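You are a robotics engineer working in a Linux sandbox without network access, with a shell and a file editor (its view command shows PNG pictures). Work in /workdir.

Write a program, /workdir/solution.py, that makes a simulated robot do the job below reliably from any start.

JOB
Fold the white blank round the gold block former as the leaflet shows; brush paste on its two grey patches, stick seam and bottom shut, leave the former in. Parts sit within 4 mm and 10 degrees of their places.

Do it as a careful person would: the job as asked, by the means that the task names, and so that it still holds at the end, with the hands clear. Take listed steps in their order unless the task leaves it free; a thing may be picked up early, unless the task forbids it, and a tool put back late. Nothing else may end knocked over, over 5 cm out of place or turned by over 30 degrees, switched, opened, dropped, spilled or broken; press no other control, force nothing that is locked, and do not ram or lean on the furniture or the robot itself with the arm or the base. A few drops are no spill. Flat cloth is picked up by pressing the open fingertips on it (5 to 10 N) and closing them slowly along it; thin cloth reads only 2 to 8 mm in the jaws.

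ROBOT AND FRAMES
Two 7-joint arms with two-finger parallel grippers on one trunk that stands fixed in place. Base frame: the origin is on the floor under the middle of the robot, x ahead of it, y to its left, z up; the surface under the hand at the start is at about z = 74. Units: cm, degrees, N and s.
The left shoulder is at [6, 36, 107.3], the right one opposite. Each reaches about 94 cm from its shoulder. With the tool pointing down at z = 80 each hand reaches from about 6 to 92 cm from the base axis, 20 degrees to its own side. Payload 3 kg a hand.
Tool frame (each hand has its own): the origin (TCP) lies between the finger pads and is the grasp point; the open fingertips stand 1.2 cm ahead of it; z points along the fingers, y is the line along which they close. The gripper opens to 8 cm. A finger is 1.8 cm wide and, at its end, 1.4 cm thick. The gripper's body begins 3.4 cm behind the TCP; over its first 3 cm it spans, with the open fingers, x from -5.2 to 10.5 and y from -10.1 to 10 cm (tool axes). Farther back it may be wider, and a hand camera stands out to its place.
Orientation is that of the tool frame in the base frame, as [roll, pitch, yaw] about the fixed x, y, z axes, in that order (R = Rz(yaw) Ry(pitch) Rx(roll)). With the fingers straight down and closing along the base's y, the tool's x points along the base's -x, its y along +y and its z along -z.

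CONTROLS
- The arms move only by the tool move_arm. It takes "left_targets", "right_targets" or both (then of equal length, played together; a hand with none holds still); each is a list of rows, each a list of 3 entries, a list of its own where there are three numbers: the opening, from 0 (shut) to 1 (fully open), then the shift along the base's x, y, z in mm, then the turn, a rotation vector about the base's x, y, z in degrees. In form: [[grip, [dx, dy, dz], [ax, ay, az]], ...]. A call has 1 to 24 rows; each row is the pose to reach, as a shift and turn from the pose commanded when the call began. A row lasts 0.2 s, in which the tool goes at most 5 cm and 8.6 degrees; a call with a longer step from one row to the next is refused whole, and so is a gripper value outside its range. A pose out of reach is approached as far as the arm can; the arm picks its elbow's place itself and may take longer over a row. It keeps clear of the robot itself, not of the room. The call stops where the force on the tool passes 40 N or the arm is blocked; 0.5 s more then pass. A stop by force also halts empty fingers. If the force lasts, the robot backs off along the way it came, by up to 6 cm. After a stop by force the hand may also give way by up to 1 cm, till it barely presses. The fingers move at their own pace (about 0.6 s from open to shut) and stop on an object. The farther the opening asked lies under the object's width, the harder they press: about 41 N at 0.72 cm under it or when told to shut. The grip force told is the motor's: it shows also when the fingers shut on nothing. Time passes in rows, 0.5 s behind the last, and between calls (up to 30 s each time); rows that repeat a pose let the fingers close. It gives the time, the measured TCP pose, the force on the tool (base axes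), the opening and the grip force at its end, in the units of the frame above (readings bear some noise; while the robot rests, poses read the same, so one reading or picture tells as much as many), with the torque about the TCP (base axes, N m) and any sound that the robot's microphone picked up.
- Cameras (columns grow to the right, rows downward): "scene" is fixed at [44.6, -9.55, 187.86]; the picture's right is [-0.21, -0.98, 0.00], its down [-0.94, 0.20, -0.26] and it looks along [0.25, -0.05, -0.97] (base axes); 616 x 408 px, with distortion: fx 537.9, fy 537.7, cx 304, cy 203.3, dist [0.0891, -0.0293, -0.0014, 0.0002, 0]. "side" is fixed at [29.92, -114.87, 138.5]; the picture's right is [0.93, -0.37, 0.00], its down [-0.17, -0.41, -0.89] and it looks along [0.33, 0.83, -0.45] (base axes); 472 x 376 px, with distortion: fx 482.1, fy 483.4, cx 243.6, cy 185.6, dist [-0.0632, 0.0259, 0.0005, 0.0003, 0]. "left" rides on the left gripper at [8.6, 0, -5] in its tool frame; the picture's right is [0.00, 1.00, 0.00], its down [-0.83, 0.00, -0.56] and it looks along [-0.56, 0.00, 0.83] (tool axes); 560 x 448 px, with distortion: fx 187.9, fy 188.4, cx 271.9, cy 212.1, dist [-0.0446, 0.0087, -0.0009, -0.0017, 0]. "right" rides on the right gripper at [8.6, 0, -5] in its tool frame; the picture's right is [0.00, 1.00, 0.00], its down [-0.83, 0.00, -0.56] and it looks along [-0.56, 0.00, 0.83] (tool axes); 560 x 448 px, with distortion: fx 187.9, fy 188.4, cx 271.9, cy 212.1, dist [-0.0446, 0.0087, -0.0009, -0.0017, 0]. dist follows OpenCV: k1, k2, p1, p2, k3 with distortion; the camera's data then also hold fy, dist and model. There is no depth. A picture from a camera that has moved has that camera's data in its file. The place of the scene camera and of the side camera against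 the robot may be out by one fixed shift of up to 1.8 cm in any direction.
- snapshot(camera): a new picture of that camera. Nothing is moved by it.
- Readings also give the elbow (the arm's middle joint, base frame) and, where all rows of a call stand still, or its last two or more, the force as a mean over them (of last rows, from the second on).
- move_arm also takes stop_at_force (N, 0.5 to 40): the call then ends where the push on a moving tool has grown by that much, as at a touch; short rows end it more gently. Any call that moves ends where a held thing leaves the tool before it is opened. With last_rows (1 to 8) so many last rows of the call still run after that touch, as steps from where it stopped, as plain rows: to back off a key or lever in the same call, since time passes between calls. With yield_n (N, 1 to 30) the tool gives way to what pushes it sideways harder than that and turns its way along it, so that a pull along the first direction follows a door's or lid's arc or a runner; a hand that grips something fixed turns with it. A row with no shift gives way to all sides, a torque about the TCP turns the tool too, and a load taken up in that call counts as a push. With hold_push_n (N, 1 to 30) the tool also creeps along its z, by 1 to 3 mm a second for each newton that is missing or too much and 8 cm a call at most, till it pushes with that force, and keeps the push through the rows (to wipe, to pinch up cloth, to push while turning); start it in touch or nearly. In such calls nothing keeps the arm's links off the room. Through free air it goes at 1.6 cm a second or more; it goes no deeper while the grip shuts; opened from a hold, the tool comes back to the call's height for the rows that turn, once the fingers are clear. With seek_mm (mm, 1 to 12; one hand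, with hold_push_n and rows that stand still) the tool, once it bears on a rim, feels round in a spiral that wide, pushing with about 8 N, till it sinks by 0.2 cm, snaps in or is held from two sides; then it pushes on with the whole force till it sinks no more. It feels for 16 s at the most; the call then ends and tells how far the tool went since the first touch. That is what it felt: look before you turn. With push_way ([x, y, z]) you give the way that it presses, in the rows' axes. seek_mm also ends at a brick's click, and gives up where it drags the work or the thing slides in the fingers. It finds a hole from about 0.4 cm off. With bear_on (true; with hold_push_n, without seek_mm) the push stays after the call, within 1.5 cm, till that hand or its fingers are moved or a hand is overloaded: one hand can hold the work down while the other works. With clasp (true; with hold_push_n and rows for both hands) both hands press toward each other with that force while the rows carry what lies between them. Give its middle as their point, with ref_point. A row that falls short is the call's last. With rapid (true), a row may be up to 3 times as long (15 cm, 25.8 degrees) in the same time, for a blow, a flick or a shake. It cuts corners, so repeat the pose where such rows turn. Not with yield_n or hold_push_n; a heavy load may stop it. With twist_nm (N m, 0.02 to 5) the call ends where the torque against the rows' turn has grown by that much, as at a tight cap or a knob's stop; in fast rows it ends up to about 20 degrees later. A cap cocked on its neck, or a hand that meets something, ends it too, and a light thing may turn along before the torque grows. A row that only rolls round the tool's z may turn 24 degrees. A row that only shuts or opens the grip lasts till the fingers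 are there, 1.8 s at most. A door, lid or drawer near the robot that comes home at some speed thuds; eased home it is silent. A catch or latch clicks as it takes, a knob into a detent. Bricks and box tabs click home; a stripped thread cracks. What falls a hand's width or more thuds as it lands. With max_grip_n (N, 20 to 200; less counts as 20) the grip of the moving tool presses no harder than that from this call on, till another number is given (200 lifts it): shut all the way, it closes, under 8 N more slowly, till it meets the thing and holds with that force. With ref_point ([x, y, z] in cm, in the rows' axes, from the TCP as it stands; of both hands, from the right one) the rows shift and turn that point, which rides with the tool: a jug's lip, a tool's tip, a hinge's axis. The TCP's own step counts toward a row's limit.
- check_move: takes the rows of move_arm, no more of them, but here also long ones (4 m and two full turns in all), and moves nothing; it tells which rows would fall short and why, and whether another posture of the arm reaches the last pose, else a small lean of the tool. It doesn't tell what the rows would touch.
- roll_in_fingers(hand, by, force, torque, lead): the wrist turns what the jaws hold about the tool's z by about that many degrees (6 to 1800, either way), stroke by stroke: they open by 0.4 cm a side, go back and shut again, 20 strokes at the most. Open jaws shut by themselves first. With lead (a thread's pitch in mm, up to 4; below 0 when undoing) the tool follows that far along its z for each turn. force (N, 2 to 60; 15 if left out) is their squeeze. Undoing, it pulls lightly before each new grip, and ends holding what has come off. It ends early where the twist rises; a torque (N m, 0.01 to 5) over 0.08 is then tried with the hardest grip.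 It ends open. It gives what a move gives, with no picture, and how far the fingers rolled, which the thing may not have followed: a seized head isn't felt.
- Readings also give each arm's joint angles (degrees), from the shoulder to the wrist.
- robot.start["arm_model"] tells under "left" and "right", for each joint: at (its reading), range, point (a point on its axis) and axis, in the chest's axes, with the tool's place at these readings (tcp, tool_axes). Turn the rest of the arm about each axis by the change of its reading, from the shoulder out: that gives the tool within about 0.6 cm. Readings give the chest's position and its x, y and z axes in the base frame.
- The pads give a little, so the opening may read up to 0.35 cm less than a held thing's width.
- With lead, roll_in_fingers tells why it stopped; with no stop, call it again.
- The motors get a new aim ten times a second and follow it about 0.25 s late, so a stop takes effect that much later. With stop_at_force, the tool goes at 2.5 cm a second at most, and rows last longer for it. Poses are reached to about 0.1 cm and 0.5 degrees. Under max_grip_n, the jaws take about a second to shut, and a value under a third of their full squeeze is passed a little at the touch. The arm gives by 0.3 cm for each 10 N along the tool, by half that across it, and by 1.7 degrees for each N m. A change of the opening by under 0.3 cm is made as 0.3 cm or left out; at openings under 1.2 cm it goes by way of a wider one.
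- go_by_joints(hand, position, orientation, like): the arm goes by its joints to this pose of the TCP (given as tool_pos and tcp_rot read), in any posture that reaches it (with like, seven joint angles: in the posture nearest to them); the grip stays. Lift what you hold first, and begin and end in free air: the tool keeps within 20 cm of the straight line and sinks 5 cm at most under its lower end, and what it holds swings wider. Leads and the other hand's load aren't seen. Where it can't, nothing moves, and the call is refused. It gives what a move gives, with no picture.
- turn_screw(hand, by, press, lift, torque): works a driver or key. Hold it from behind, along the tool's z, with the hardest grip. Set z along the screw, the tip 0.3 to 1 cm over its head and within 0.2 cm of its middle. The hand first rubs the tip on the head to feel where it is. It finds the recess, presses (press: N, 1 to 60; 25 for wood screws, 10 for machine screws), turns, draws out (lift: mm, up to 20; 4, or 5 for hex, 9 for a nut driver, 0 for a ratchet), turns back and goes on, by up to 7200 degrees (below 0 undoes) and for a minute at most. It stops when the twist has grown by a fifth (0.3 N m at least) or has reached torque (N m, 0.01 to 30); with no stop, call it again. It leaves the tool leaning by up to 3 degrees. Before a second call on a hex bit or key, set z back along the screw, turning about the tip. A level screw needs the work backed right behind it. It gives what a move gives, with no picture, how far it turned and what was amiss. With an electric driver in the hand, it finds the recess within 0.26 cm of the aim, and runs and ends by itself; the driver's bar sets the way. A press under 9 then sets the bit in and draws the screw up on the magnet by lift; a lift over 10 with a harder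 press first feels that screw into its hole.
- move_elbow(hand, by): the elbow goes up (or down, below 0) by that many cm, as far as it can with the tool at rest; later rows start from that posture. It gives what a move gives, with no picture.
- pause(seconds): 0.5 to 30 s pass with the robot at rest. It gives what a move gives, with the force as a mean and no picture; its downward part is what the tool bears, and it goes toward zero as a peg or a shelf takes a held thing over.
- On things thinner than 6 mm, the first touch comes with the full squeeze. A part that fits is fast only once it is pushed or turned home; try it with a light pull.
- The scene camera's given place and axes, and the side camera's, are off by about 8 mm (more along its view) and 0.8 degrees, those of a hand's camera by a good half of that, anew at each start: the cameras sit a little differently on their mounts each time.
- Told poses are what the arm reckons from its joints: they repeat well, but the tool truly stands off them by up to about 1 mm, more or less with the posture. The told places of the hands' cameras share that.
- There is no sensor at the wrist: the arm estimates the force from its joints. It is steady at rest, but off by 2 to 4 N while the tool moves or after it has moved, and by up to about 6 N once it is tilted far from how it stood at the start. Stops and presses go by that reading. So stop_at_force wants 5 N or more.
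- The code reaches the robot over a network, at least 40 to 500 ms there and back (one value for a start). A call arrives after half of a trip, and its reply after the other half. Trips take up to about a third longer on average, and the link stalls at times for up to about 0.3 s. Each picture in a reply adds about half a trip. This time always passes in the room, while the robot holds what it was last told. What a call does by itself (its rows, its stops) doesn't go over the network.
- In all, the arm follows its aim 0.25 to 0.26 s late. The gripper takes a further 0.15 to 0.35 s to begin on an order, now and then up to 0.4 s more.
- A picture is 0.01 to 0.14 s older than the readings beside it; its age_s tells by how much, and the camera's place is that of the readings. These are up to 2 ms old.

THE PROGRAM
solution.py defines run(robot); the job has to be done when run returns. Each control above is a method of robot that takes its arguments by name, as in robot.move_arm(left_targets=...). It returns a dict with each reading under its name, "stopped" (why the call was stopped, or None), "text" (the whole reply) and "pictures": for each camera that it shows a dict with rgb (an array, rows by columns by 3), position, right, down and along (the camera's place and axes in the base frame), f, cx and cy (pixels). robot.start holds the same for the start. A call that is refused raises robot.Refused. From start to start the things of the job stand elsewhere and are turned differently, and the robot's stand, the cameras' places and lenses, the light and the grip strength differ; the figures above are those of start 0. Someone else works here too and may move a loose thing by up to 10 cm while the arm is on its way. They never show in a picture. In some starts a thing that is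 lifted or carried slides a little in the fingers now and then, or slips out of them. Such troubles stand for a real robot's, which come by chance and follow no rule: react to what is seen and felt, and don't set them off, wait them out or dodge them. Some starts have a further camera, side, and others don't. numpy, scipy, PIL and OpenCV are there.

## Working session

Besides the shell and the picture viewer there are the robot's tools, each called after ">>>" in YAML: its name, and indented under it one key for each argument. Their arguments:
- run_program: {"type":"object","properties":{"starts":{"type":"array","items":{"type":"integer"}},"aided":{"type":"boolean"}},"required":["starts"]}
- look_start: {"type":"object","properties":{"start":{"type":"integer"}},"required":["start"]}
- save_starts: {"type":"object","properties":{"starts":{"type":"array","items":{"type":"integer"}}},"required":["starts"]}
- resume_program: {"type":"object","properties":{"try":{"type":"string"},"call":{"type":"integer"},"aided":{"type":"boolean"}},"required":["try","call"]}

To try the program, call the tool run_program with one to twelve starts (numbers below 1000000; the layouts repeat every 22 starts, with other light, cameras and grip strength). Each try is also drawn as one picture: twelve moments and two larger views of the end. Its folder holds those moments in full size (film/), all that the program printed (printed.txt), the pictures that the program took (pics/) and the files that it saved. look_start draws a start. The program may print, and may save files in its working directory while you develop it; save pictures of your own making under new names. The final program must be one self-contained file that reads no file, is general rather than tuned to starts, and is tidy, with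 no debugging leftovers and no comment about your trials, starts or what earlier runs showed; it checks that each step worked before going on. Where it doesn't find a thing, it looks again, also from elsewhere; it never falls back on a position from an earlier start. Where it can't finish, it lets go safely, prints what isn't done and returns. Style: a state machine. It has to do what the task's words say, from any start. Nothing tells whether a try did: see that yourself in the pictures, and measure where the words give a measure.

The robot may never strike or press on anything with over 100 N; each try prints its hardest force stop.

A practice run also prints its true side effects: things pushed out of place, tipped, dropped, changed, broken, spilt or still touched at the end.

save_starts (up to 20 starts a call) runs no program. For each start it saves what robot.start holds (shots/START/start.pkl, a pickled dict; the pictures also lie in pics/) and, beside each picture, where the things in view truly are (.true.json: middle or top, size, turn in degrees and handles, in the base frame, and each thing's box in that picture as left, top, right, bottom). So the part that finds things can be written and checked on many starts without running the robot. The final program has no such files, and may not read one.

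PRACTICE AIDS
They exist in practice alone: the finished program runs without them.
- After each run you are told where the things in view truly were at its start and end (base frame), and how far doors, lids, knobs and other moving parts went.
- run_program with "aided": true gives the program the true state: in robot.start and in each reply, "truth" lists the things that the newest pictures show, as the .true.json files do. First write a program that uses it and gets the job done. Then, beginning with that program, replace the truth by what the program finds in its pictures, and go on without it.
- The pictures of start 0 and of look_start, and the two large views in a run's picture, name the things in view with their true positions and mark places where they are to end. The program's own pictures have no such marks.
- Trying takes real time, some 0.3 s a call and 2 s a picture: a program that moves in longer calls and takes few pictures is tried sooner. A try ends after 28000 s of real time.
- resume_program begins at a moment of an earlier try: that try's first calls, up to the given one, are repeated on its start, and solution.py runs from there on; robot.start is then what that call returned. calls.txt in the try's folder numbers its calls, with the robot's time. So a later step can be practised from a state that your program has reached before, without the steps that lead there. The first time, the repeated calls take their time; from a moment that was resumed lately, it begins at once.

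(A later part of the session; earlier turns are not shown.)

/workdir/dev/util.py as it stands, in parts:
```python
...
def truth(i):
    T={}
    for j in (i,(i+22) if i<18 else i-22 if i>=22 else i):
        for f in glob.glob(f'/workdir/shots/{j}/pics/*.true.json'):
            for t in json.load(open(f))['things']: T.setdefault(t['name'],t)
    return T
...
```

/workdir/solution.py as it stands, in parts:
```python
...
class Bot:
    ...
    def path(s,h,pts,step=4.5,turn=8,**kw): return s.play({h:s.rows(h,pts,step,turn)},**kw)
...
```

```bash
cd /workdir; ls; ls dev runs; cat dev/base1.py
```

```text
dev
pics
runs
shots
solution.py
start0
dev:
base0.py
base1.py
geo0.py
kin.py
mont.py
t1.py
t2.py
t3.py
util.py

runs:
003_start9
004_start7
005_start11
006_start11
007_start11
008_start7
009_start11
010_start11
011_start11
011_start21
import numpy as np, cv2, pickle
from scipy.spatial.transform import Rotation as Rot
np.set_printoptions(precision=2,suppress=True,linewidth=200)
HANDS=('left','right')
def unit(v):
    v=np.asarray(v,float); return v/np.linalg.norm(v)
def rz(a): return Rot.from_euler('z',a,degrees=True).as_matrix()
def ry(a): return Rot.from_euler('y',a,degrees=True).as_matrix()
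def rx(a): return Rot.from_euler('x',a,degrees=True).as_matrix()
def sind(a): return np.sin(np.radians(a))
def cosd(a): return np.cos(np.radians(a))
DOWN=np.diag([1.,-1,-1])
def tool(az,tilt=0):
    """camera toward azimuth az; fingers lean toward az by tilt"""
    return rz(az)@ry(-tilt)@DOWN
class Frame:
    def __init__(s,o,yaw): s.o=np.array(o,float); s.yaw=yaw; s.R=rz(yaw)
    def __call__(s,*p): return s.o+s.R@np.ravel(p)
    def inv(s,p): return s.R.T@(np.array(p)-s.o)
    def tool(s,az,tilt=0): return tool(s.yaw+az,tilt)
class Bot:
    def __init__(s,robot):
        s.r=robot; s.last=robot.start; s.p={}; s.R={}; s.g={}
        for h in HANDS: s.sync(h); s.g[h]=min(8,robot.start[h+'_width'])
    def meas(s,h): return np.array(s.last[h+'_tool_pos']),Rot.from_euler('xyz',s.last[h+'_tcp_rot'],degrees=True).as_matrix()
    def sync(s,h): s.p[h],s.R[h]=s.meas(h)
    def rows(s,h,pts,step=4.5,turn=8):
        out=[]; p,R,g=s.p[h],s.R[h],s.g[h]
        for w in pts:
            p1=p if w[0] is None else np.array(w[0],float); R1=R if len(w)<2 or w[1] is None else w[1]; g=g if len(w)<3 or w[2] is None else w[2]
            v=Rot.from_matrix(R1@R.T).as_rotvec(degrees=True)
            n=max(1,int(np.ceil(np.linalg.norm(p1-p)/step-1e-6)),int(np.ceil(np.linalg.norm(v)/turn-1e-6)))
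            for i in range(1,n+1): out.append((p+(p1-p)*i/n,Rot.from_rotvec(v*i/n,degrees=True).as_matrix()@R,g))
            p,R=p1,R1
        return out
    def play(s,plan,**kw):
        n=max(map(len,plan.values())); plan={h:r+[r[-1]]*(n-len(r)) for h,r in plan.items()}
        i=0
        while i<n:
            m=min(24,n-i)
            for h,r in plan.items():
                while m>1 and max(Rot.from_matrix(x[1]@s.R[h].T).magnitude() for x in r[i:i+m])>2.6: m-=1
            a={h+'_targets':[[float(g/8),list(map(float,(p-s.p[h])*10)),list(map(float,Rot.from_matrix(R@s.R[h].T).as_rotvec(degrees=True)))] for p,R,g in r[i:i+m]] for h,r in plan.items()}
            s.last=s.r.move_arm(**a,**kw); i+=m
            for h,r in plan.items():
                s.p[h],s.R[h],s.g[h]=r[i-1]
                p,R=s.meas(h); e=np.linalg.norm(p-s.p[h]); ea=np.degrees(Rot.from_matrix(R@s.R[h].T).magnitude())
                if e>.8 or ea>1.5: print('  off',h,p-s.p[h],round(ea,1))
                if s.last['stopped'] or 'hold_push_n' in kw or e>1: s.sync(h)
            extra=[l for l in s.last['text'].split('\n') if not l.startswith(('time','left_','right_','chest','left joints','right joints','stops so far'))]
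            if extra and not s.last['stopped']: print('  TEXT',extra)
            if s.last['stopped']: print('  STOP',s.last['stopped'][:70]); break
        return s.last
    def path(s,h,pts,step=4.5,turn=8,**kw): return s.play({h:s.rows(h,pts,step,turn)},**kw)
    def go(s,h,p=None,R=None,g=None,step=4.5,**kw): return s.path(h,[(p,R,g)],step,**kw)
    def free(s,h,p=None,R=None,g=None,step=4.5):
        s.go(h,p,R,g,step); s.sync(h)
    def truth(s,cams=('scene',)):
        T={}
        for c in cams:
            for t in s.r.snapshot(camera=c)['truth']: T[t['name']]=t
        return T
    def show(s,tag,cams=('scene',)):
        T=s.truth(cams)
        o=tag+' t=%.0f '%s.last['time']+' '.join('%s=%.1f'%(k[16:].replace(' bottom flap','').replace(' ','_'),t['now']) for k,t in sorted(T.items()) if 'now' in t and 'blank' in k)
        if 'white bag blank' in T:
            W=work(T); o+=' | W %s %s'%(W.o,W.yaw)
            if 'gold block former' in T: f=T['gold block former']; o+=' former %s %s'%(W.inv(f['centre'])-[0,10,2.65],f['yaw']-W.yaw)
        print(o.replace('_side','').replace('_tuck','T').replace('_flap',''),'F',s.last['left_wrist_force'],s.last['right_wrist_force']); return T
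def work(T):
    b=T['white bag blank']; return Frame(np.array(b['centre'])+rz(b['yaw'])@[0,-8.13,0],b['yaw'])
def tip(p,R,dx=0,dy=0): return np.array(p)-R@[dx,dy,1.2]
```

```bash
cd /workdir; cat dev/util.py dev/kin.py dev/mont.py; sed -n '/^def run/,$p' solution.py | head -120
```

```text
import json,glob,numpy as np,cv2,pickle
from base0 import *
def loadpic(path):
    c=json.load(open(path[:-4]+'.json')); c={k:(np.array(v) if isinstance(v,list) else v) for k,v in c.items()}
    c['rgb']=cv2.imread(path)[:,:,::-1].copy(); return c
def truth(i):
    T={}
    for j in (i,(i+22) if i<18 else i-22 if i>=22 else i):
        for f in glob.glob(f'/workdir/shots/{j}/pics/*.true.json'):
            for t in json.load(open(f))['things']: T.setdefault(t['name'],t)
    return T
def proj(c,P):
    P=np.asarray(P,float); d=P-c['position']
    z=d@c['along']; x=d@c['right']/z; y=d@c['down']/z
    k1,k2,p1,p2,k3=c['dist']; r2=x*x+y*y; f=1+k1*r2+k2*r2*r2+k3*r2**3
    xd=x*f+2*p1*x*y+p2*(r2+2*x*x); yd=y*f+p1*(r2+2*y*y)+2*p2*x*y
    uv=np.stack([c['f']*xd+c['cx'],c['fy']*yd+c['cy']],-1)
    uv[(z<=0)|(r2>6)]=-1e4
    return uv
def rect(c,o,ex,ey,nx,ny):
    g=np.mgrid[0:ny,0:nx]; P=np.asarray(o)+g[1][...,None]*np.asarray(ex)+g[0][...,None]*np.asarray(ey)
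    uv=proj(c,P).astype(np.float32)
    return cv2.remap(c['rgb'],uv[...,0],uv[...,1],cv2.INTER_CUBIC)
def save(p,rgb): cv2.imwrite(p,rgb[:,:,::-1])
import numpy as np
from scipy.spatial.transform import Rotation as Rot
def rodr(a,t):
    K=np.array([[0,-a[2],a[1]],[a[2],0,-a[0]],[-a[1],a[0],0]])
    return np.eye(3)+np.sin(t)*K+(1-np.cos(t))*K@K
class Chain:
    def __init__(s,start,h):
        m=start['arm_model'][h]; s.at=np.array(m['at']); s.rng=np.array(m['range'])
        o=np.array(start['chest position']); s.pt=np.array(m['point'])+o
        s.ax=np.array(m['axis']); s.ax/=np.linalg.norm(s.ax,axis=1)[:,None]
        s.tcp=np.array(m['tcp'])+o; s.R=Rot.from_matrix(np.array(m['tool_axes']).T).as_matrix()
    def fk(s,q):
        R=np.eye(3); t=np.zeros(3); P=[];A=[]
        for i in range(7):
            P.append(R@s.pt[i]+t); A.append(R@s.ax[i])
            r=rodr(s.ax[i],np.radians(q[i]-s.at[i])); t=R@(s.pt[i]-r@s.pt[i])+t; R=R@r
        return R@s.tcp+t,R@s.R,np.array(P),np.array(A)
    def ik(s,p,R,q0,n=60,null=0.0):
        q=np.array(q0,float); mid=s.rng.mean(1); half=(s.rng[:,1]-s.rng[:,0])/2
        for k in range(n):
            t,Rt,P,A=s.fk(q)
            e=np.r_[p-t,20*Rot.from_matrix(R@Rt.T).as_rotvec()]
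            if np.linalg.norm(e)<0.02 and (not null or k>n*0.7): break
            J=np.vstack([np.cross(A,t-P).T,20*A.T])
            Ji=J.T@np.linalg.inv(J@J.T+0.5*np.eye(6))
            dq=np.degrees(Ji@e)
            if null and k<n*0.7:
                g=-((q-mid)/half)**5*null; dq+=g-Ji@(J@g)
            dq*=min(1,15/np.abs(dq).max()); q=np.clip(q+dq,s.rng[:,0]+1,s.rng[:,1]-1)
        t,Rt,P,A=s.fk(q)
        e=np.r_[p-t,20*Rot.from_matrix(R@Rt.T).as_rotvec()]
        return q,np.linalg.norm(e),np.minimum(q-s.rng[:,0],s.rng[:,1]-q).min()
import sys,cv2,numpy as np
# usage: mont.py out cols scale files...
out,cols,sc=sys.argv[1],int(sys.argv[2]),float(sys.argv[3])
ims=[]
for f in sys.argv[4:]:
    crop=None
    if '@' in f: f,c=f.split('@'); crop=list(map(int,c.split(',')))
    im=cv2.imread(f)
    if crop: im=im[crop[1]:crop[3],crop[0]:crop[2]]
    im=cv2.resize(im,None,fx=sc,fy=sc,interpolation=cv2.INTER_CUBIC if sc>1 else cv2.INTER_AREA)
    cv2.putText(im,f.split('/')[-1][:-4],(3,14),0,0.5,(0,255,255),1); ims.append(im)
h=max(i.shape[0] for i in ims); w=max(i.shape[1] for i in ims)
rows=(len(ims)+cols-1)//cols
o=np.zeros((h*rows,w*cols,3),np.uint8)
for k,im in enumerate(ims): o[k//cols*h:k//cols*h+im.shape[0],k%cols*w:k%cols*w+im.shape[1]]=im
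cv2.imwrite(out,o)
def run(robot):
    b=Bot(robot); T={t['name']:t for t in robot.start['truth']}
    W=work(T)
    b.go('left',[50,40,100])
    def drag(W,at,az,g,d,a,depth,step,turn,tilt=0):
        c=W(*at,0); G=Frame(c+[d[0],d[1],0],W.yaw+a); R=W.tool(az,tilt); R1=G.tool(az,tilt); dx=-.9 if tilt else 0
        b.go('right',tip(W(*at,.5),R,dx),R,g,step=3)
        b.go('right',tip(W(*at,.1-depth),R,dx),step=.2);f0=b.last['right_wrist_force']; z=b.last['right_tool_pos'][2]-b.p['right'][2]
        b.path('right',[(tip(G(0,0,.1-depth),R1,dx),R1)],step=step,turn=turn); f1=b.last['right_wrist_force']
        b.free('right',b.p['right']+[0,0,7]); W2=work(b.truth(('right',)))
        print(at,g,d,a,depth,step,turn,tilt,'got',(W2(*at,0)-c)[:2],W2.yaw-W.yaw,round(z,2),f0[2],f1[2]); return W2
    b.go('right',W(0,8,6),W.tool(-90),0)
    W=drag(W,(0,8),-90,0,(-8,0),0,.15,.5,5)
    W=drag(W,(0,8),-90,0,(-8,0),0,.15,.5,5,20)
    W=drag(W,(0,8),-90,0,(8,0),0,.25,.5,5,20)
    W=drag(W,(0,8),-90,4,(-8,0),0,.25,.25,5)
    W=drag(W,(0,14),-90,6,(0,0),30,.15,.5,2)
    W=drag(W,(0,14),-90,6,(0,0),-30,.25,.5,1)
    W=drag(W,(0,14),-90,6,(0,0),30,.25,.5,2,20)
```

View /workdir/start0/pics/000_scene.png

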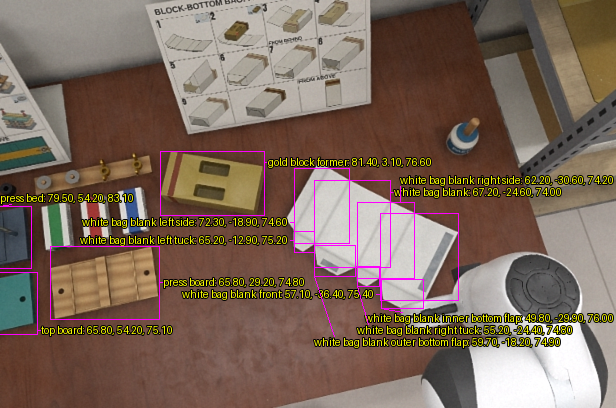

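```bash
cd /workdir; ls runs/006_start11 runs/006_start11/* | head -60; ls shots/11 shots/11/pics; python3 dev/mont.py pics/m.png 2 1.3 start0/pics/000_side.png shots/11/pics/*scene.png shots/11/pics/*left.png shots/11/pics/*right.png
```

```text
runs/006_start11/calls.txt
runs/006_start11/film.png
runs/006_start11/printed.txt
runs/006_start11/solution.py

runs/006_start11:
calls.txt
film
film.png
pics
printed.txt
solution.py

runs/006_start11/film:
00_0s.png
01_7s.png
02_15s.png
03_26s.png
04_32s.png
05_40s.png
06_46s.png
07_51s.png
08_57s.png
09_69s.png
10_75s.png
11_79s.png

runs/006_start11/pics:
000_left.json
000_left.png
000_right.json
000_right.png
000_scene.json
000_scene.png
000_side.json
000_side.png
015_right.json
015_right.png
022_right.json
022_right.png
030_right.json
030_right.png
037_right.json
037_right.png
044_right.json
044_right.png
052_right.json
052_right.png
059_right.json
059_right.png
shots/11:
pics
start.pkl

shots/11/pics:
000_left.json
000_left.png
000_left.true.json
000_right.json
000_right.png
000_right.true.json
000_scene.json
000_scene.png
000_scene.true.json
000_side.json
000_side.png
000_side.true.json
```

View /workdir/pics/m.png

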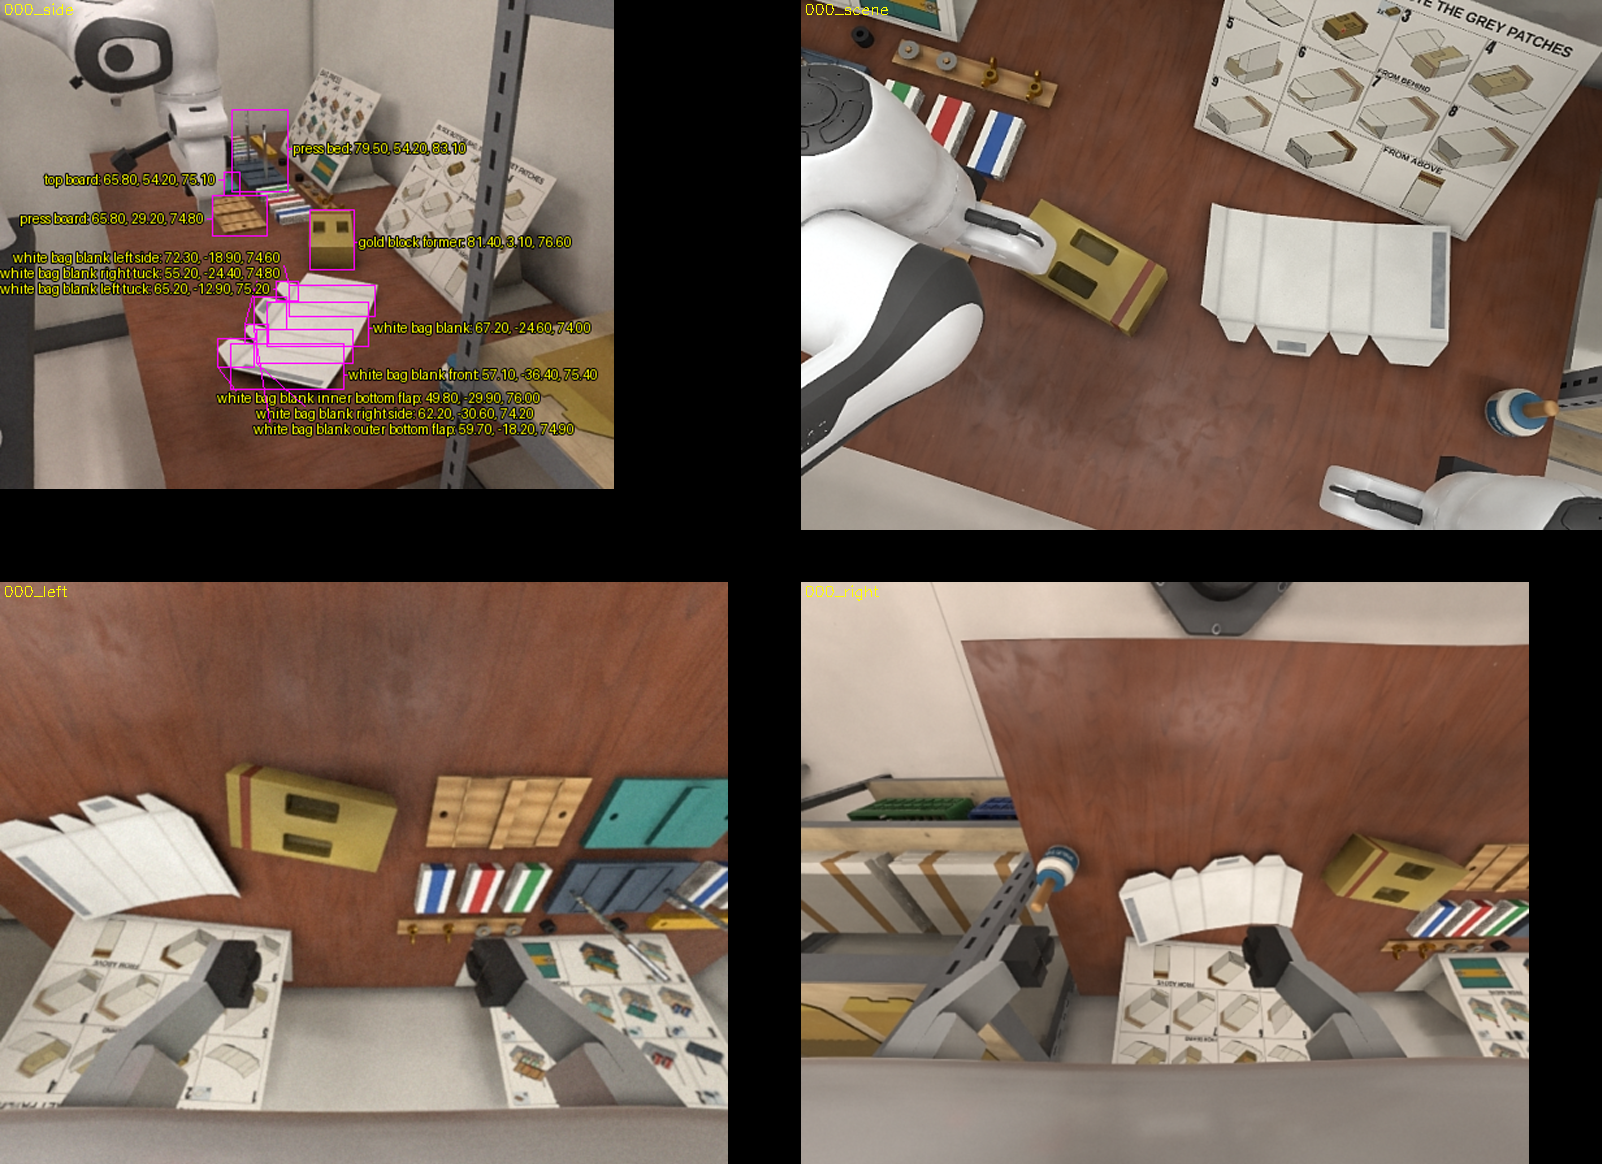

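```bash
cd /workdir; sed -n '/^def run/,$p' runs/006_start11/solution.py | head -60; cat runs/006_start11/printed.txt | head -40; python3 - <<'E'
import sys; sys.path.insert(0,'dev')
from util import *
for i in range(22):
    T=truth(i); 
    def f(n):
        t=T.get(n); return '%5.1f %5.1f %5.0f'%(t['centre'][0],t['centre'][1],t.get('yaw',0)) if t else '     -     -     -'
    print(i,'blank',f('white bag blank'),'former',f('gold block former'),'board',f('press board'),[k for k in T if 'blank' not in k and 'former' not in k and 'board' not in k])
E
```

```text
def run(robot):
    b=Bot(robot); T={t['name']:t for t in robot.start['truth']}
    W=work(T); f=T['gold block former']; F=Frame(f['centre'],f['yaw']); pot=np.array([63.9,-36.9,74])
    b.go('left',F(0,0,12),F.tool(90),3.6)
    b.go('left',F(0,0,2.0),step=2,stop_at_force=8)
    b.go('left',g=0); b.path('left',[(None,)]*3)
    b.go('left',F(0,0,9),step=2); b.go('left',[50,35,86],tool(0))
    def drag(W,d,a,force,step,turn):
        c=W(0,8,0); G=Frame(c+[d[0],d[1],0],W.yaw+a)
        b.go('right',W(0,8,6),W.tool(0),8)
        b.go('right',W(0,8,1.5),step=2)
        b.path('right',[(None,)]*4,hold_push_n=force); z=b.p['right'][2]-74; f0=b.last['right_wrist_force']
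        b.path('right',[(G(0,0,z),G.tool(0))],step=step,turn=turn,hold_push_n=force); f1=b.last['right_wrist_force']
        b.free('right',G(0,0,7)); W2=work(b.truth(('right',)))
        print('drag',d,a,force,step,turn,'got',W2(0,8,0)-c,W2.yaw-W.yaw,z,f0,f1); return W2
    W=drag(W,(-10,0),0,8,1.5,5)
    W=drag(W,(-5,8),0,15,1.5,5)
    W=drag(W,(0,-10),0,15,.5,5)
    W=drag(W,(0,10),0,5,1.5,5)
    W=drag(W,(0,0),40,15,1.5,5)
    W=drag(W,(0,0),-40,8,1.5,2)
    c=W(0,8,0); W=drag(W,(58-c[0],4-c[1]),-90-W.yaw,15,1.5,5)
    b.free('right',pot+[0,0,20],tool(180),4)
    b.go('left',W(0,10.45,12),W.tool(90))
    b.go('left',W(0,10.45,5.5),step=2)
    b.go('left',W(0,10.45,4.7),step=.3); b.go('left',g=3.6); b.go('left',W(0,10.4,14),step=2)
    b.go('left',W(-2,8,12),W.tool(0,35),8)
    b.show('placed',('scene','left'))
    b.go('right',pot+[0,0,10.0],step=2); b.go('right',g=0); b.path('right',[(None,)]*3)
    b.go('right',pot+[0,0,18.0],step=1)
    b.go('right',W(19.0,2.6,13))
    b.go('right',W(19.0,2.6,8.8+1.75),step=.5)
    T=b.show('touch',('right',)); print(T.get('paste pot brush')['foot_top_z'])
    b.go('right',W(19.0,14.6,8.8+1.75),step=.6)
    b.go('right',W(19.0,14.6,15),step=1)
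    T=b.show('up',('left',))
    b.go('right',W(-1.2,-3.2,16),step=3)
    b.go('right',W(-1.2,-3.2,8.8+1.8),step=2)
    b.go('right',W(-1.2,-2.9,8.8+0.8),step=.3)
    T=b.show('touch',('right','left'))
    b.go('right',W(1.2,-2.9,8.8+0.8),step=.3)
    b.go('right',W(1.2,-3.2,16),step=1)
    b.go('right',pot+[0,0,18.0])
    T=b.show('up',('left',))
  off left [ 2.17 -1.86 -0.04] 14.5
  TEXT ['left hand out of reach, approached as far as the arm can: row 12 (row 12: joint 7 at its end (1 is at the shoulder); short by 1.3 cm and 7.0 degrees)']
drag (-10, 0) 0 8 1.5 5 got [-8.4   0.39  0.  ] 4.0 1.2800000000000011 [-0.1, -3.8, 7.3] [4.3, -3.2, 8.7]
  off right [-0.37  0.17 -0.77] 0.2
drag (-5, 8) 0 15 1.5 5 got [-4.   7.3  0. ] 1.0 1.2600000000000051 [-4.0, -3.6, 14.8] [0.3, -7.0, 15.6]
  off right [-0.23 -0.44 -0.91] 0.2
drag (0, -10) 0 15 0.5 5 got [ 0.2 -9.5  0. ] 0.0 1.2600000000000051 [-4.5, -3.8, 14.8] [-2.8, 7.0, 16.9]
  off right [ 0.02 -5.28  0.01] 0.1
  STOP stopped in row 5 (right hand): the force on the tool passed its limit 
  TEXT ['stops so far: 1, the hardest at 40 N']
drag (0, 10) 0 5 1.5 5 got [0. 3. 0.] 0.0 1.2900000000000063 [-2.7, -1.7, 6.2] [-2.4, -3.1, -0.4]
  TEXT ['stops so far: 1, the hardest at 40 N']
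  TEXT ['stops so far: 1, the hardest at 40 N']
  TEXT ['stops so far: 1, the hardest at 40 N']
  TEXT ['stops so far: 1, the hardest at 40 N']
  off right [ 0.08  0.15 -5.71] 0.1
  STOP stopped in row 2 (right hand): the force on the tool passed its limit 
drag (0, 0) 40 15 1.5 5 got [ 0.31 -0.22  0.  ] 8.0 1.269999999999996 [-6.9, -5.9, 14.0] [-1.2, -0.1, 17.2]
  TEXT ['stops so far: 2, the hardest at 40 N']
  TEXT ['stops so far: 2, the hardest at 40 N']
  TEXT ['stops so far: 2, the hardest at 40 N']
  TEXT ['stops so far: 2, the hardest at 40 N']
  TEXT ['stops so far: 2, the hardest at 40 N']
drag (0, 0) -40 8 1.5 2 got [0.09 0.32 0.  ] -9.0 1.2600000000000051 [-4.3, -4.3, 8.0] [-0.9, -4.2, 9.0]
  TEXT ['stops so far: 2, the hardest at 40 N']
  TEXT ['stops so far: 2, the hardest at 40 N']
  TEXT ['stops so far: 2, the hardest at 40 N']
  off right [ 2.69 -4.91  0.01] 8.6
  STOP stopped in row 5 (right hand): the force on the tool passed its limit 
  TEXT ['stops so far: 3, the hardest at 40 N']
drag (np.float64(-4.37442964258242), np.float64(8.433646475863329)) -15.0 15 1.5 5 got [-1.6   3.41  0.  ] -4.0 1.269999999999996 [-5.9, -4.3, 14.4] [-1.2, -0.8, 0.0]
  TEXT ['stops so far: 3, the hardest at 40 N']
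  off left [-10.96  33.63   0.01] 25.4
  TEXT ['left hand out of reach, approached as far as the arm can: row 1 (row 1: joint 7 at its end (1 is at the shoulder); short by 4.3 cm and 3.0 degrees)', 'stops so far: 3, the hardest at 40 N']
  off left [-10.83  33.28   6.43] 0.6
  TEXT ['left hand out of reach, approached as far as the arm can: row 1 (row 1: joint 7 at its end (1 is at the shoulder); short by 1.6 cm and 0.0 degrees)', 'stops so far: 3, the hardest at 40 N']
  off left [-2.09  6.38  1.43] 0.6
  TEXT ['left hand out of reach, approached as far as the arm can: row 3 (row 3: joint 2, 7 at its end (1 is at the shoulder); short by 0.5 cm and 1.0 degrees)', 'stops so far: 3, the hardest at 40 N']
Traceback (most recent call last):
0 blank  67.2 -24.6  -131 former  81.4   3.1   -22 board  65.8  29.2   -90 ['press bed']
1 blank  60.0  -7.2    97 former  48.8  24.0    59 board  50.8  49.2   -90 ['paste pot brush', 'paste pot', 'blue banded bundle', 'wing nut', 'red banded bundle']
2 blank  68.5 -21.2  -113 former  73.0   1.2    95 board  65.8  34.2   -90 ['paste pot brush', 'paste pot', 'blue banded bundle', 'red banded bundle', 'wing nut']
3 blank  75.5  -9.7   -68 former  79.8  15.1   117 board  70.8  44.2   -90 ['paste pot brush', 'paste pot', 'blue banded bundle', 'red banded bundle', 'wing nut']
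4 blank  74.0 -14.8  -110 former  87.0   7.8    93 board  70.8  34.2   -90 ['paste pot brush', 'paste pot', 'blue banded bundle', 'red banded bundle', 'green banded bundle', 'wing nut']
5 blank  72.8 -30.0   158 former  81.5   6.8  -157 board  65.8  34.2   -90 ['paste pot brush', 'paste pot', 'blue banded bundle', 'red banded bundle', 'wing nut', 'green banded bundle', 'parts rail', 'washer', 'press bed']
6 blank  67.8 -21.5   -91 former  62.0   8.7   -32 board  60.8  39.2   -90 ['paste pot brush', 'paste pot', 'blue banded bundle', 'wing nut', 'red banded bundle']
7 blank  64.8  -5.6  -100 former  61.9  23.2  -103 board  65.8  49.2   -90 ['paste pot brush', 'paste pot', 'blue banded bundle', 'leaflet', 'red banded bundle', 'wing nut', 'green banded bundle']
8 blank  65.6 -19.4  -175 former  62.4  17.7    99 board  55.8  39.2   -90 ['blue banded bundle', 'red banded bundle', 'wing nut', 'parts rail', 'green banded bundle', 'washer', 'paste pot brush', 'paste pot']
9 blank  55.8 -16.5    56 former  56.3  11.4   -27 board  55.8  39.2   -90 ['paste pot brush', 'paste pot', 'blue banded bundle', 'leaflet', 'wing nut', 'red banded bundle']
10 blank  69.9  -0.2    91 former  47.1  14.0   -29 board  55.8  49.2   -90 ['paste pot brush', 'paste pot', 'blue banded bundle', 'leaflet', 'red banded bundle', 'wing nut']
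11 blank  74.3  -5.7   -79 former  65.6  22.0   167 board  65.8  49.2   -90 ['paste pot brush', 'blue banded bundle', 'paste pot', 'red banded bundle', 'wing nut']
12 blank  68.1 -11.8  -150 former  71.4  14.0  -133 board  60.8  44.2   -90 ['paste pot brush', 'blue banded bundle', 'paste pot', 'wing nut', 'red banded bundle']
13 blank  59.6 -24.4    98 former  62.9   4.1    72 board      -     -     - ['paste pot brush', 'wing nut', 'blue banded bundle', 'paste pot', 'red banded bundle', 'parts rail', 'leaflet']
14 blank  61.2 -22.4   170 former  62.0   4.2    -9 board  60.8  29.2   -90 ['blue banded bundle', 'red banded bundle', 'wing nut', 'green banded bundle', 'parts rail', 'washer', 'paste pot brush']
15 blank  70.3 -13.5  -159 former  76.3  16.2    94 board  65.8  44.2   -90 ['paste pot brush', 'paste pot', 'blue banded bundle', 'red banded bundle', 'wing nut']
16 blank  65.1 -13.5    87 former  55.8  17.5   -86 board  55.8  44.2   -90 ['paste pot brush', 'paste pot', 'blue banded bundle', 'wing nut', 'red banded bundle', 'leaflet']
17 blank  70.1 -24.3   -58 former  73.2  11.8    18 board  65.8  39.2   -90 ['paste pot brush', 'paste pot', 'blue banded bundle', 'wing nut', 'red banded bundle']
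18 blank  71.5 -18.6  -166 former  58.6   8.2    96 board  65.8  39.2   -90 ['blue banded bundle', 'red banded bundle', 'wing nut', 'paste pot brush', 'green banded bundle', 'paste pot']
19 blank  52.2 -21.0  -125 former  70.9   2.9   -83 board  50.8  34.2   -90 ['paste pot brush', 'paste pot', 'blue banded bundle', 'wing nut', 'red banded bundle']
20 blank  77.3 -33.8   -92 former  69.0  -4.8    46 board  65.8  29.2   -90 ['paste pot brush', 'paste pot', 'blue banded bundle']
21 blank  78.9 -11.8   -90 former  60.7   4.5   103 board  65.8  44.2   -90 ['paste pot brush', 'paste pot']
```

```bash
cd /workdir; cat > dev/base2.py <<'E'
import numpy as np, cv2, pickle
from scipy.spatial.transform import Rotation as Rot
np.set_printoptions(precision=2,suppress=True,linewidth=200)
HANDS=('left','right')
def unit(v):
    v=np.asarray(v,float); return v/np.linalg.norm(v)
def sind(a): return np.sin(np.radians(a))
def cosd(a): return np.cos(np.radians(a))
def wrap(a): return (a+180)%360-180
def rz(a): c,s=cosd(a),sind(a); return np.array([[c,-s,0],[s,c,0],[0,0,1]])
def ry(a): c,s=cosd(a),sind(a); return np.array([[c,0,s],[0,1,0],[-s,0,c]])
def rx(a): c,s=cosd(a),sind(a); return np.array([[1,0,0],[0,c,-s],[0,s,c]])
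DOWN=np.diag([1.,-1,-1])
def tool(az,tilt=0,roll=0):
    """camera toward azimuth az; fingers lean toward az by tilt, toward az+90 by roll"""
    return rz(az)@ry(-tilt)@rx(roll)@DOWN
MID={'left':125,'right':235}
def near(a,ref): return ref+wrap(a-ref)
class Frame:
    def __init__(s,o,yaw): s.o=np.array(o,float); s.yaw=yaw; s.R=rz(yaw)
    def __call__(s,*p): return s.o+s.R@np.ravel(p)
    def inv(s,p): return s.R.T@(np.array(p)-s.o)
    def pose(s,p,az,tilt=0,roll=0,at=(0,0,0)):
        """pose with tool point `at` on the frame's point p"""
        return np.r_[s(p)-tool(s.yaw+az,tilt,roll)@at,s.yaw+az,tilt,roll]
BASE=Frame([0,0,0],0)
def ang(A,B): return np.degrees(Rot.from_matrix(A@B.T).magnitude())
class Bot:
    def __init__(s,robot):
        s.r=robot; s.last=robot.start; s.q={h:np.array([0,0,0,MID[h],0,0.]) for h in HANDS}; s.g={}
        for h in HANDS: s.sync(h); s.g[h]=min(8,robot.start[h+'_width'])
    def meas(s,h):
        e=Rot.from_matrix(Rot.from_euler('xyz',s.last[h+'_tcp_rot'],degrees=True).as_matrix()@DOWN).as_euler('ZYX',degrees=True)
        return np.r_[s.last[h+'_tool_pos'],near(e[0],s.q[h][3]),-e[1],e[2]]
    def sync(s,h): s.q[h]=s.meas(h)
    def rows(s,h,pts,step=4.5,turn=8,g=None):
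        out=[]; q=s.q[h]; g=s.g[h] if g is None else g
        for w in pts:
            w=q.copy() if w is None else np.array(w,float)
            if len(w)==3: w=np.r_[w,q[3:]]
            if abs(wrap(w[3]-q[3]))<60: w[3]=near(w[3],q[3])
            else: w[3]=near(w[3],MID[h])
            n=max(1,int(np.ceil(np.linalg.norm((w-q)[:3])/step-1e-6)),int(np.ceil(np.linalg.norm((w-q)[3:])/turn-1e-6)))
            while max(ang(tool(*(q+(w-q)*i/n)[3:]),tool(*(q+(w-q)*(i+1)/n)[3:])) for i in range(n))>8.3: n+=1
            out+=[(q+(w-q)*i/n,g) for i in range(1,n+1)]; q=w
        return out
    def play(s,plan,**kw):
        n=max(map(len,plan.values())); plan={h:r+[r[-1]]*(n-len(r)) for h,r in plan.items()}
        i=0
        while i<n:
            m=min(24,n-i)
            for h,r in plan.items():
                while m>1 and max(np.abs(x[0]-s.q[h])[3:].sum() for x in r[i:i+m])>150: m-=1
            a={h+'_targets':[[float(g/8),list(map(float,(q-s.q[h])[:3]*10)),list(map(float,Rot.from_matrix(tool(*q[3:])@tool(*s.q[h][3:]).T).as_rotvec(degrees=True)))] for q,g in r[i:i+m]] for h,r in plan.items()}
            s.last=s.r.move_arm(**a,**kw); i+=m; bad=False
            short='out of reach' in s.last['text']
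            for h,r in plan.items():
                s.q[h],s.g[h]=r[i-1]
                q=s.meas(h); e=np.linalg.norm((q-s.q[h])[:3]); ea=ang(tool(*q[3:]),tool(*s.q[h][3:]))
                if e>.8 or ea>1.5: print('  off',h,q-s.q[h])
                if s.last['stopped'] or short or 'hold_push_n' in kw or e>1.5: s.sync(h)
            extra=[l for l in s.last['text'].split('\n') if not l.startswith(('time','left_','right_','chest','left joints','right joints','stops so far'))]
            if extra and not s.last['stopped']: print('  TEXT',extra)
            if s.last['stopped']: print('  STOP',s.last['stopped'][:70]); return False
            if short: return False
        return True
    def path(s,h,pts,step=4.5,turn=8,g=None,**kw): return s.play({h:s.rows(h,pts,step,turn,g)},**kw)
    def go(s,h,q,step=4.5,turn=8,g=None,**kw): return s.path(h,[q],step,turn,g,**kw)
    def grip(s,h,g,n=3,**kw): return s.path(h,[None]*n,g=g,**kw)
    def up(s,h,dz,step=3,g=None): return s.go(h,s.q[h][:3]+[0,0,dz],step,g=g)
    def wait(s,t): s.last=s.r.pause(seconds=t)
    def F(s,h): return np.array(s.last[h+'_wrist_force'])
    def truth(s,cams=('scene',)):
        T={}
        for c in cams:
            for t in s.r.snapshot(camera=c)['truth']: T[t['name']]=t
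        return T
    def show(s,tag,cams=('scene',)):
        T=s.truth(cams)
        o=tag+' t=%.0f '%s.last['time']+' '.join('%s=%.1f'%(k[16:].replace(' bottom flap','').replace(' ','_'),t['now']) for k,t in sorted(T.items()) if 'now' in t and 'blank' in k)
        if 'white bag blank' in T:
            W=work(T); o+=' | W %s %s'%(W.o,W.yaw)
            if 'gold block former' in T: f=T['gold block former']; o+=' former %s %s'%(W.inv(f['centre'])-[0,10,2.65],wrap(f['yaw']-W.yaw))
        print(o.replace('_side','').replace('_tuck','T').replace('_flap',''),'F',s.last['left_wrist_force'],s.last['right_wrist_force']); return T
def work(T):
    b=T['white bag blank']; return Frame(np.array(b['centre'])+rz(b['yaw'])@[0,-8.13,0],b['yaw'])
def former(T):
    f=T['gold block former']; return Frame(f['centre'],f['yaw'])
E
cat dev/base2.py > solution.py; cat >> solution.py <<'E'
def run(robot):
    b=Bot(robot); T={t['name']:t for t in robot.start['truth']}
    W=work(T); F=former(T); h='left'
    b.go('right',[40,-45,100])
    b.go(h,F.pose((0,0,12),-90),g=3.6)
    b.go(h,F(0,0,2.0),step=2); b.grip(h,0); b.up(h,8)
    b.go(h,W.pose((0,10.3,12),-90))
    b.go(h,W(0,10.3,5.5),step=2); b.go(h,W(0,10.3,4.7),step=.3)
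    T=b.show('placed',(h,))
    def drag(d,a,depth,step,turn):
        T=b.truth((h,)); W=work(T); c=W(0,10.3,0); G=Frame(c+[d[0],d[1],0],W.yaw+a)
        b.up(h,1); b.go(h,W.pose((0,10.3,5.3),-90)); b.go(h,W(0,10.3,4.7-depth),step=.3); f0=b.F(h)
        b.go(h,G.pose((0,0,4.7-depth),-90),step=step,turn=turn); f1=b.F(h)
        T=b.show('',(h,)); W2=work(T)
        print('drag',d,a,depth,step,turn,'got',(W2(0,10.3,0)-c)[:2],wrap(W2.yaw-W.yaw),f0,f1)
    drag((-8,0),0,.15,1,3)
    drag((-8,0),0,.3,1,3)
    drag((0,8),0,.15,1,3)
    drag((0,-8),0,.15,1,3)
    drag((0,0),30,.15,1,3)
    drag((0,0),-30,.3,1,3)
    drag((0,0),-30,.15,2,7)
    drag((6,0),30,.15,2,7)
E
```

```text
(no output)
```

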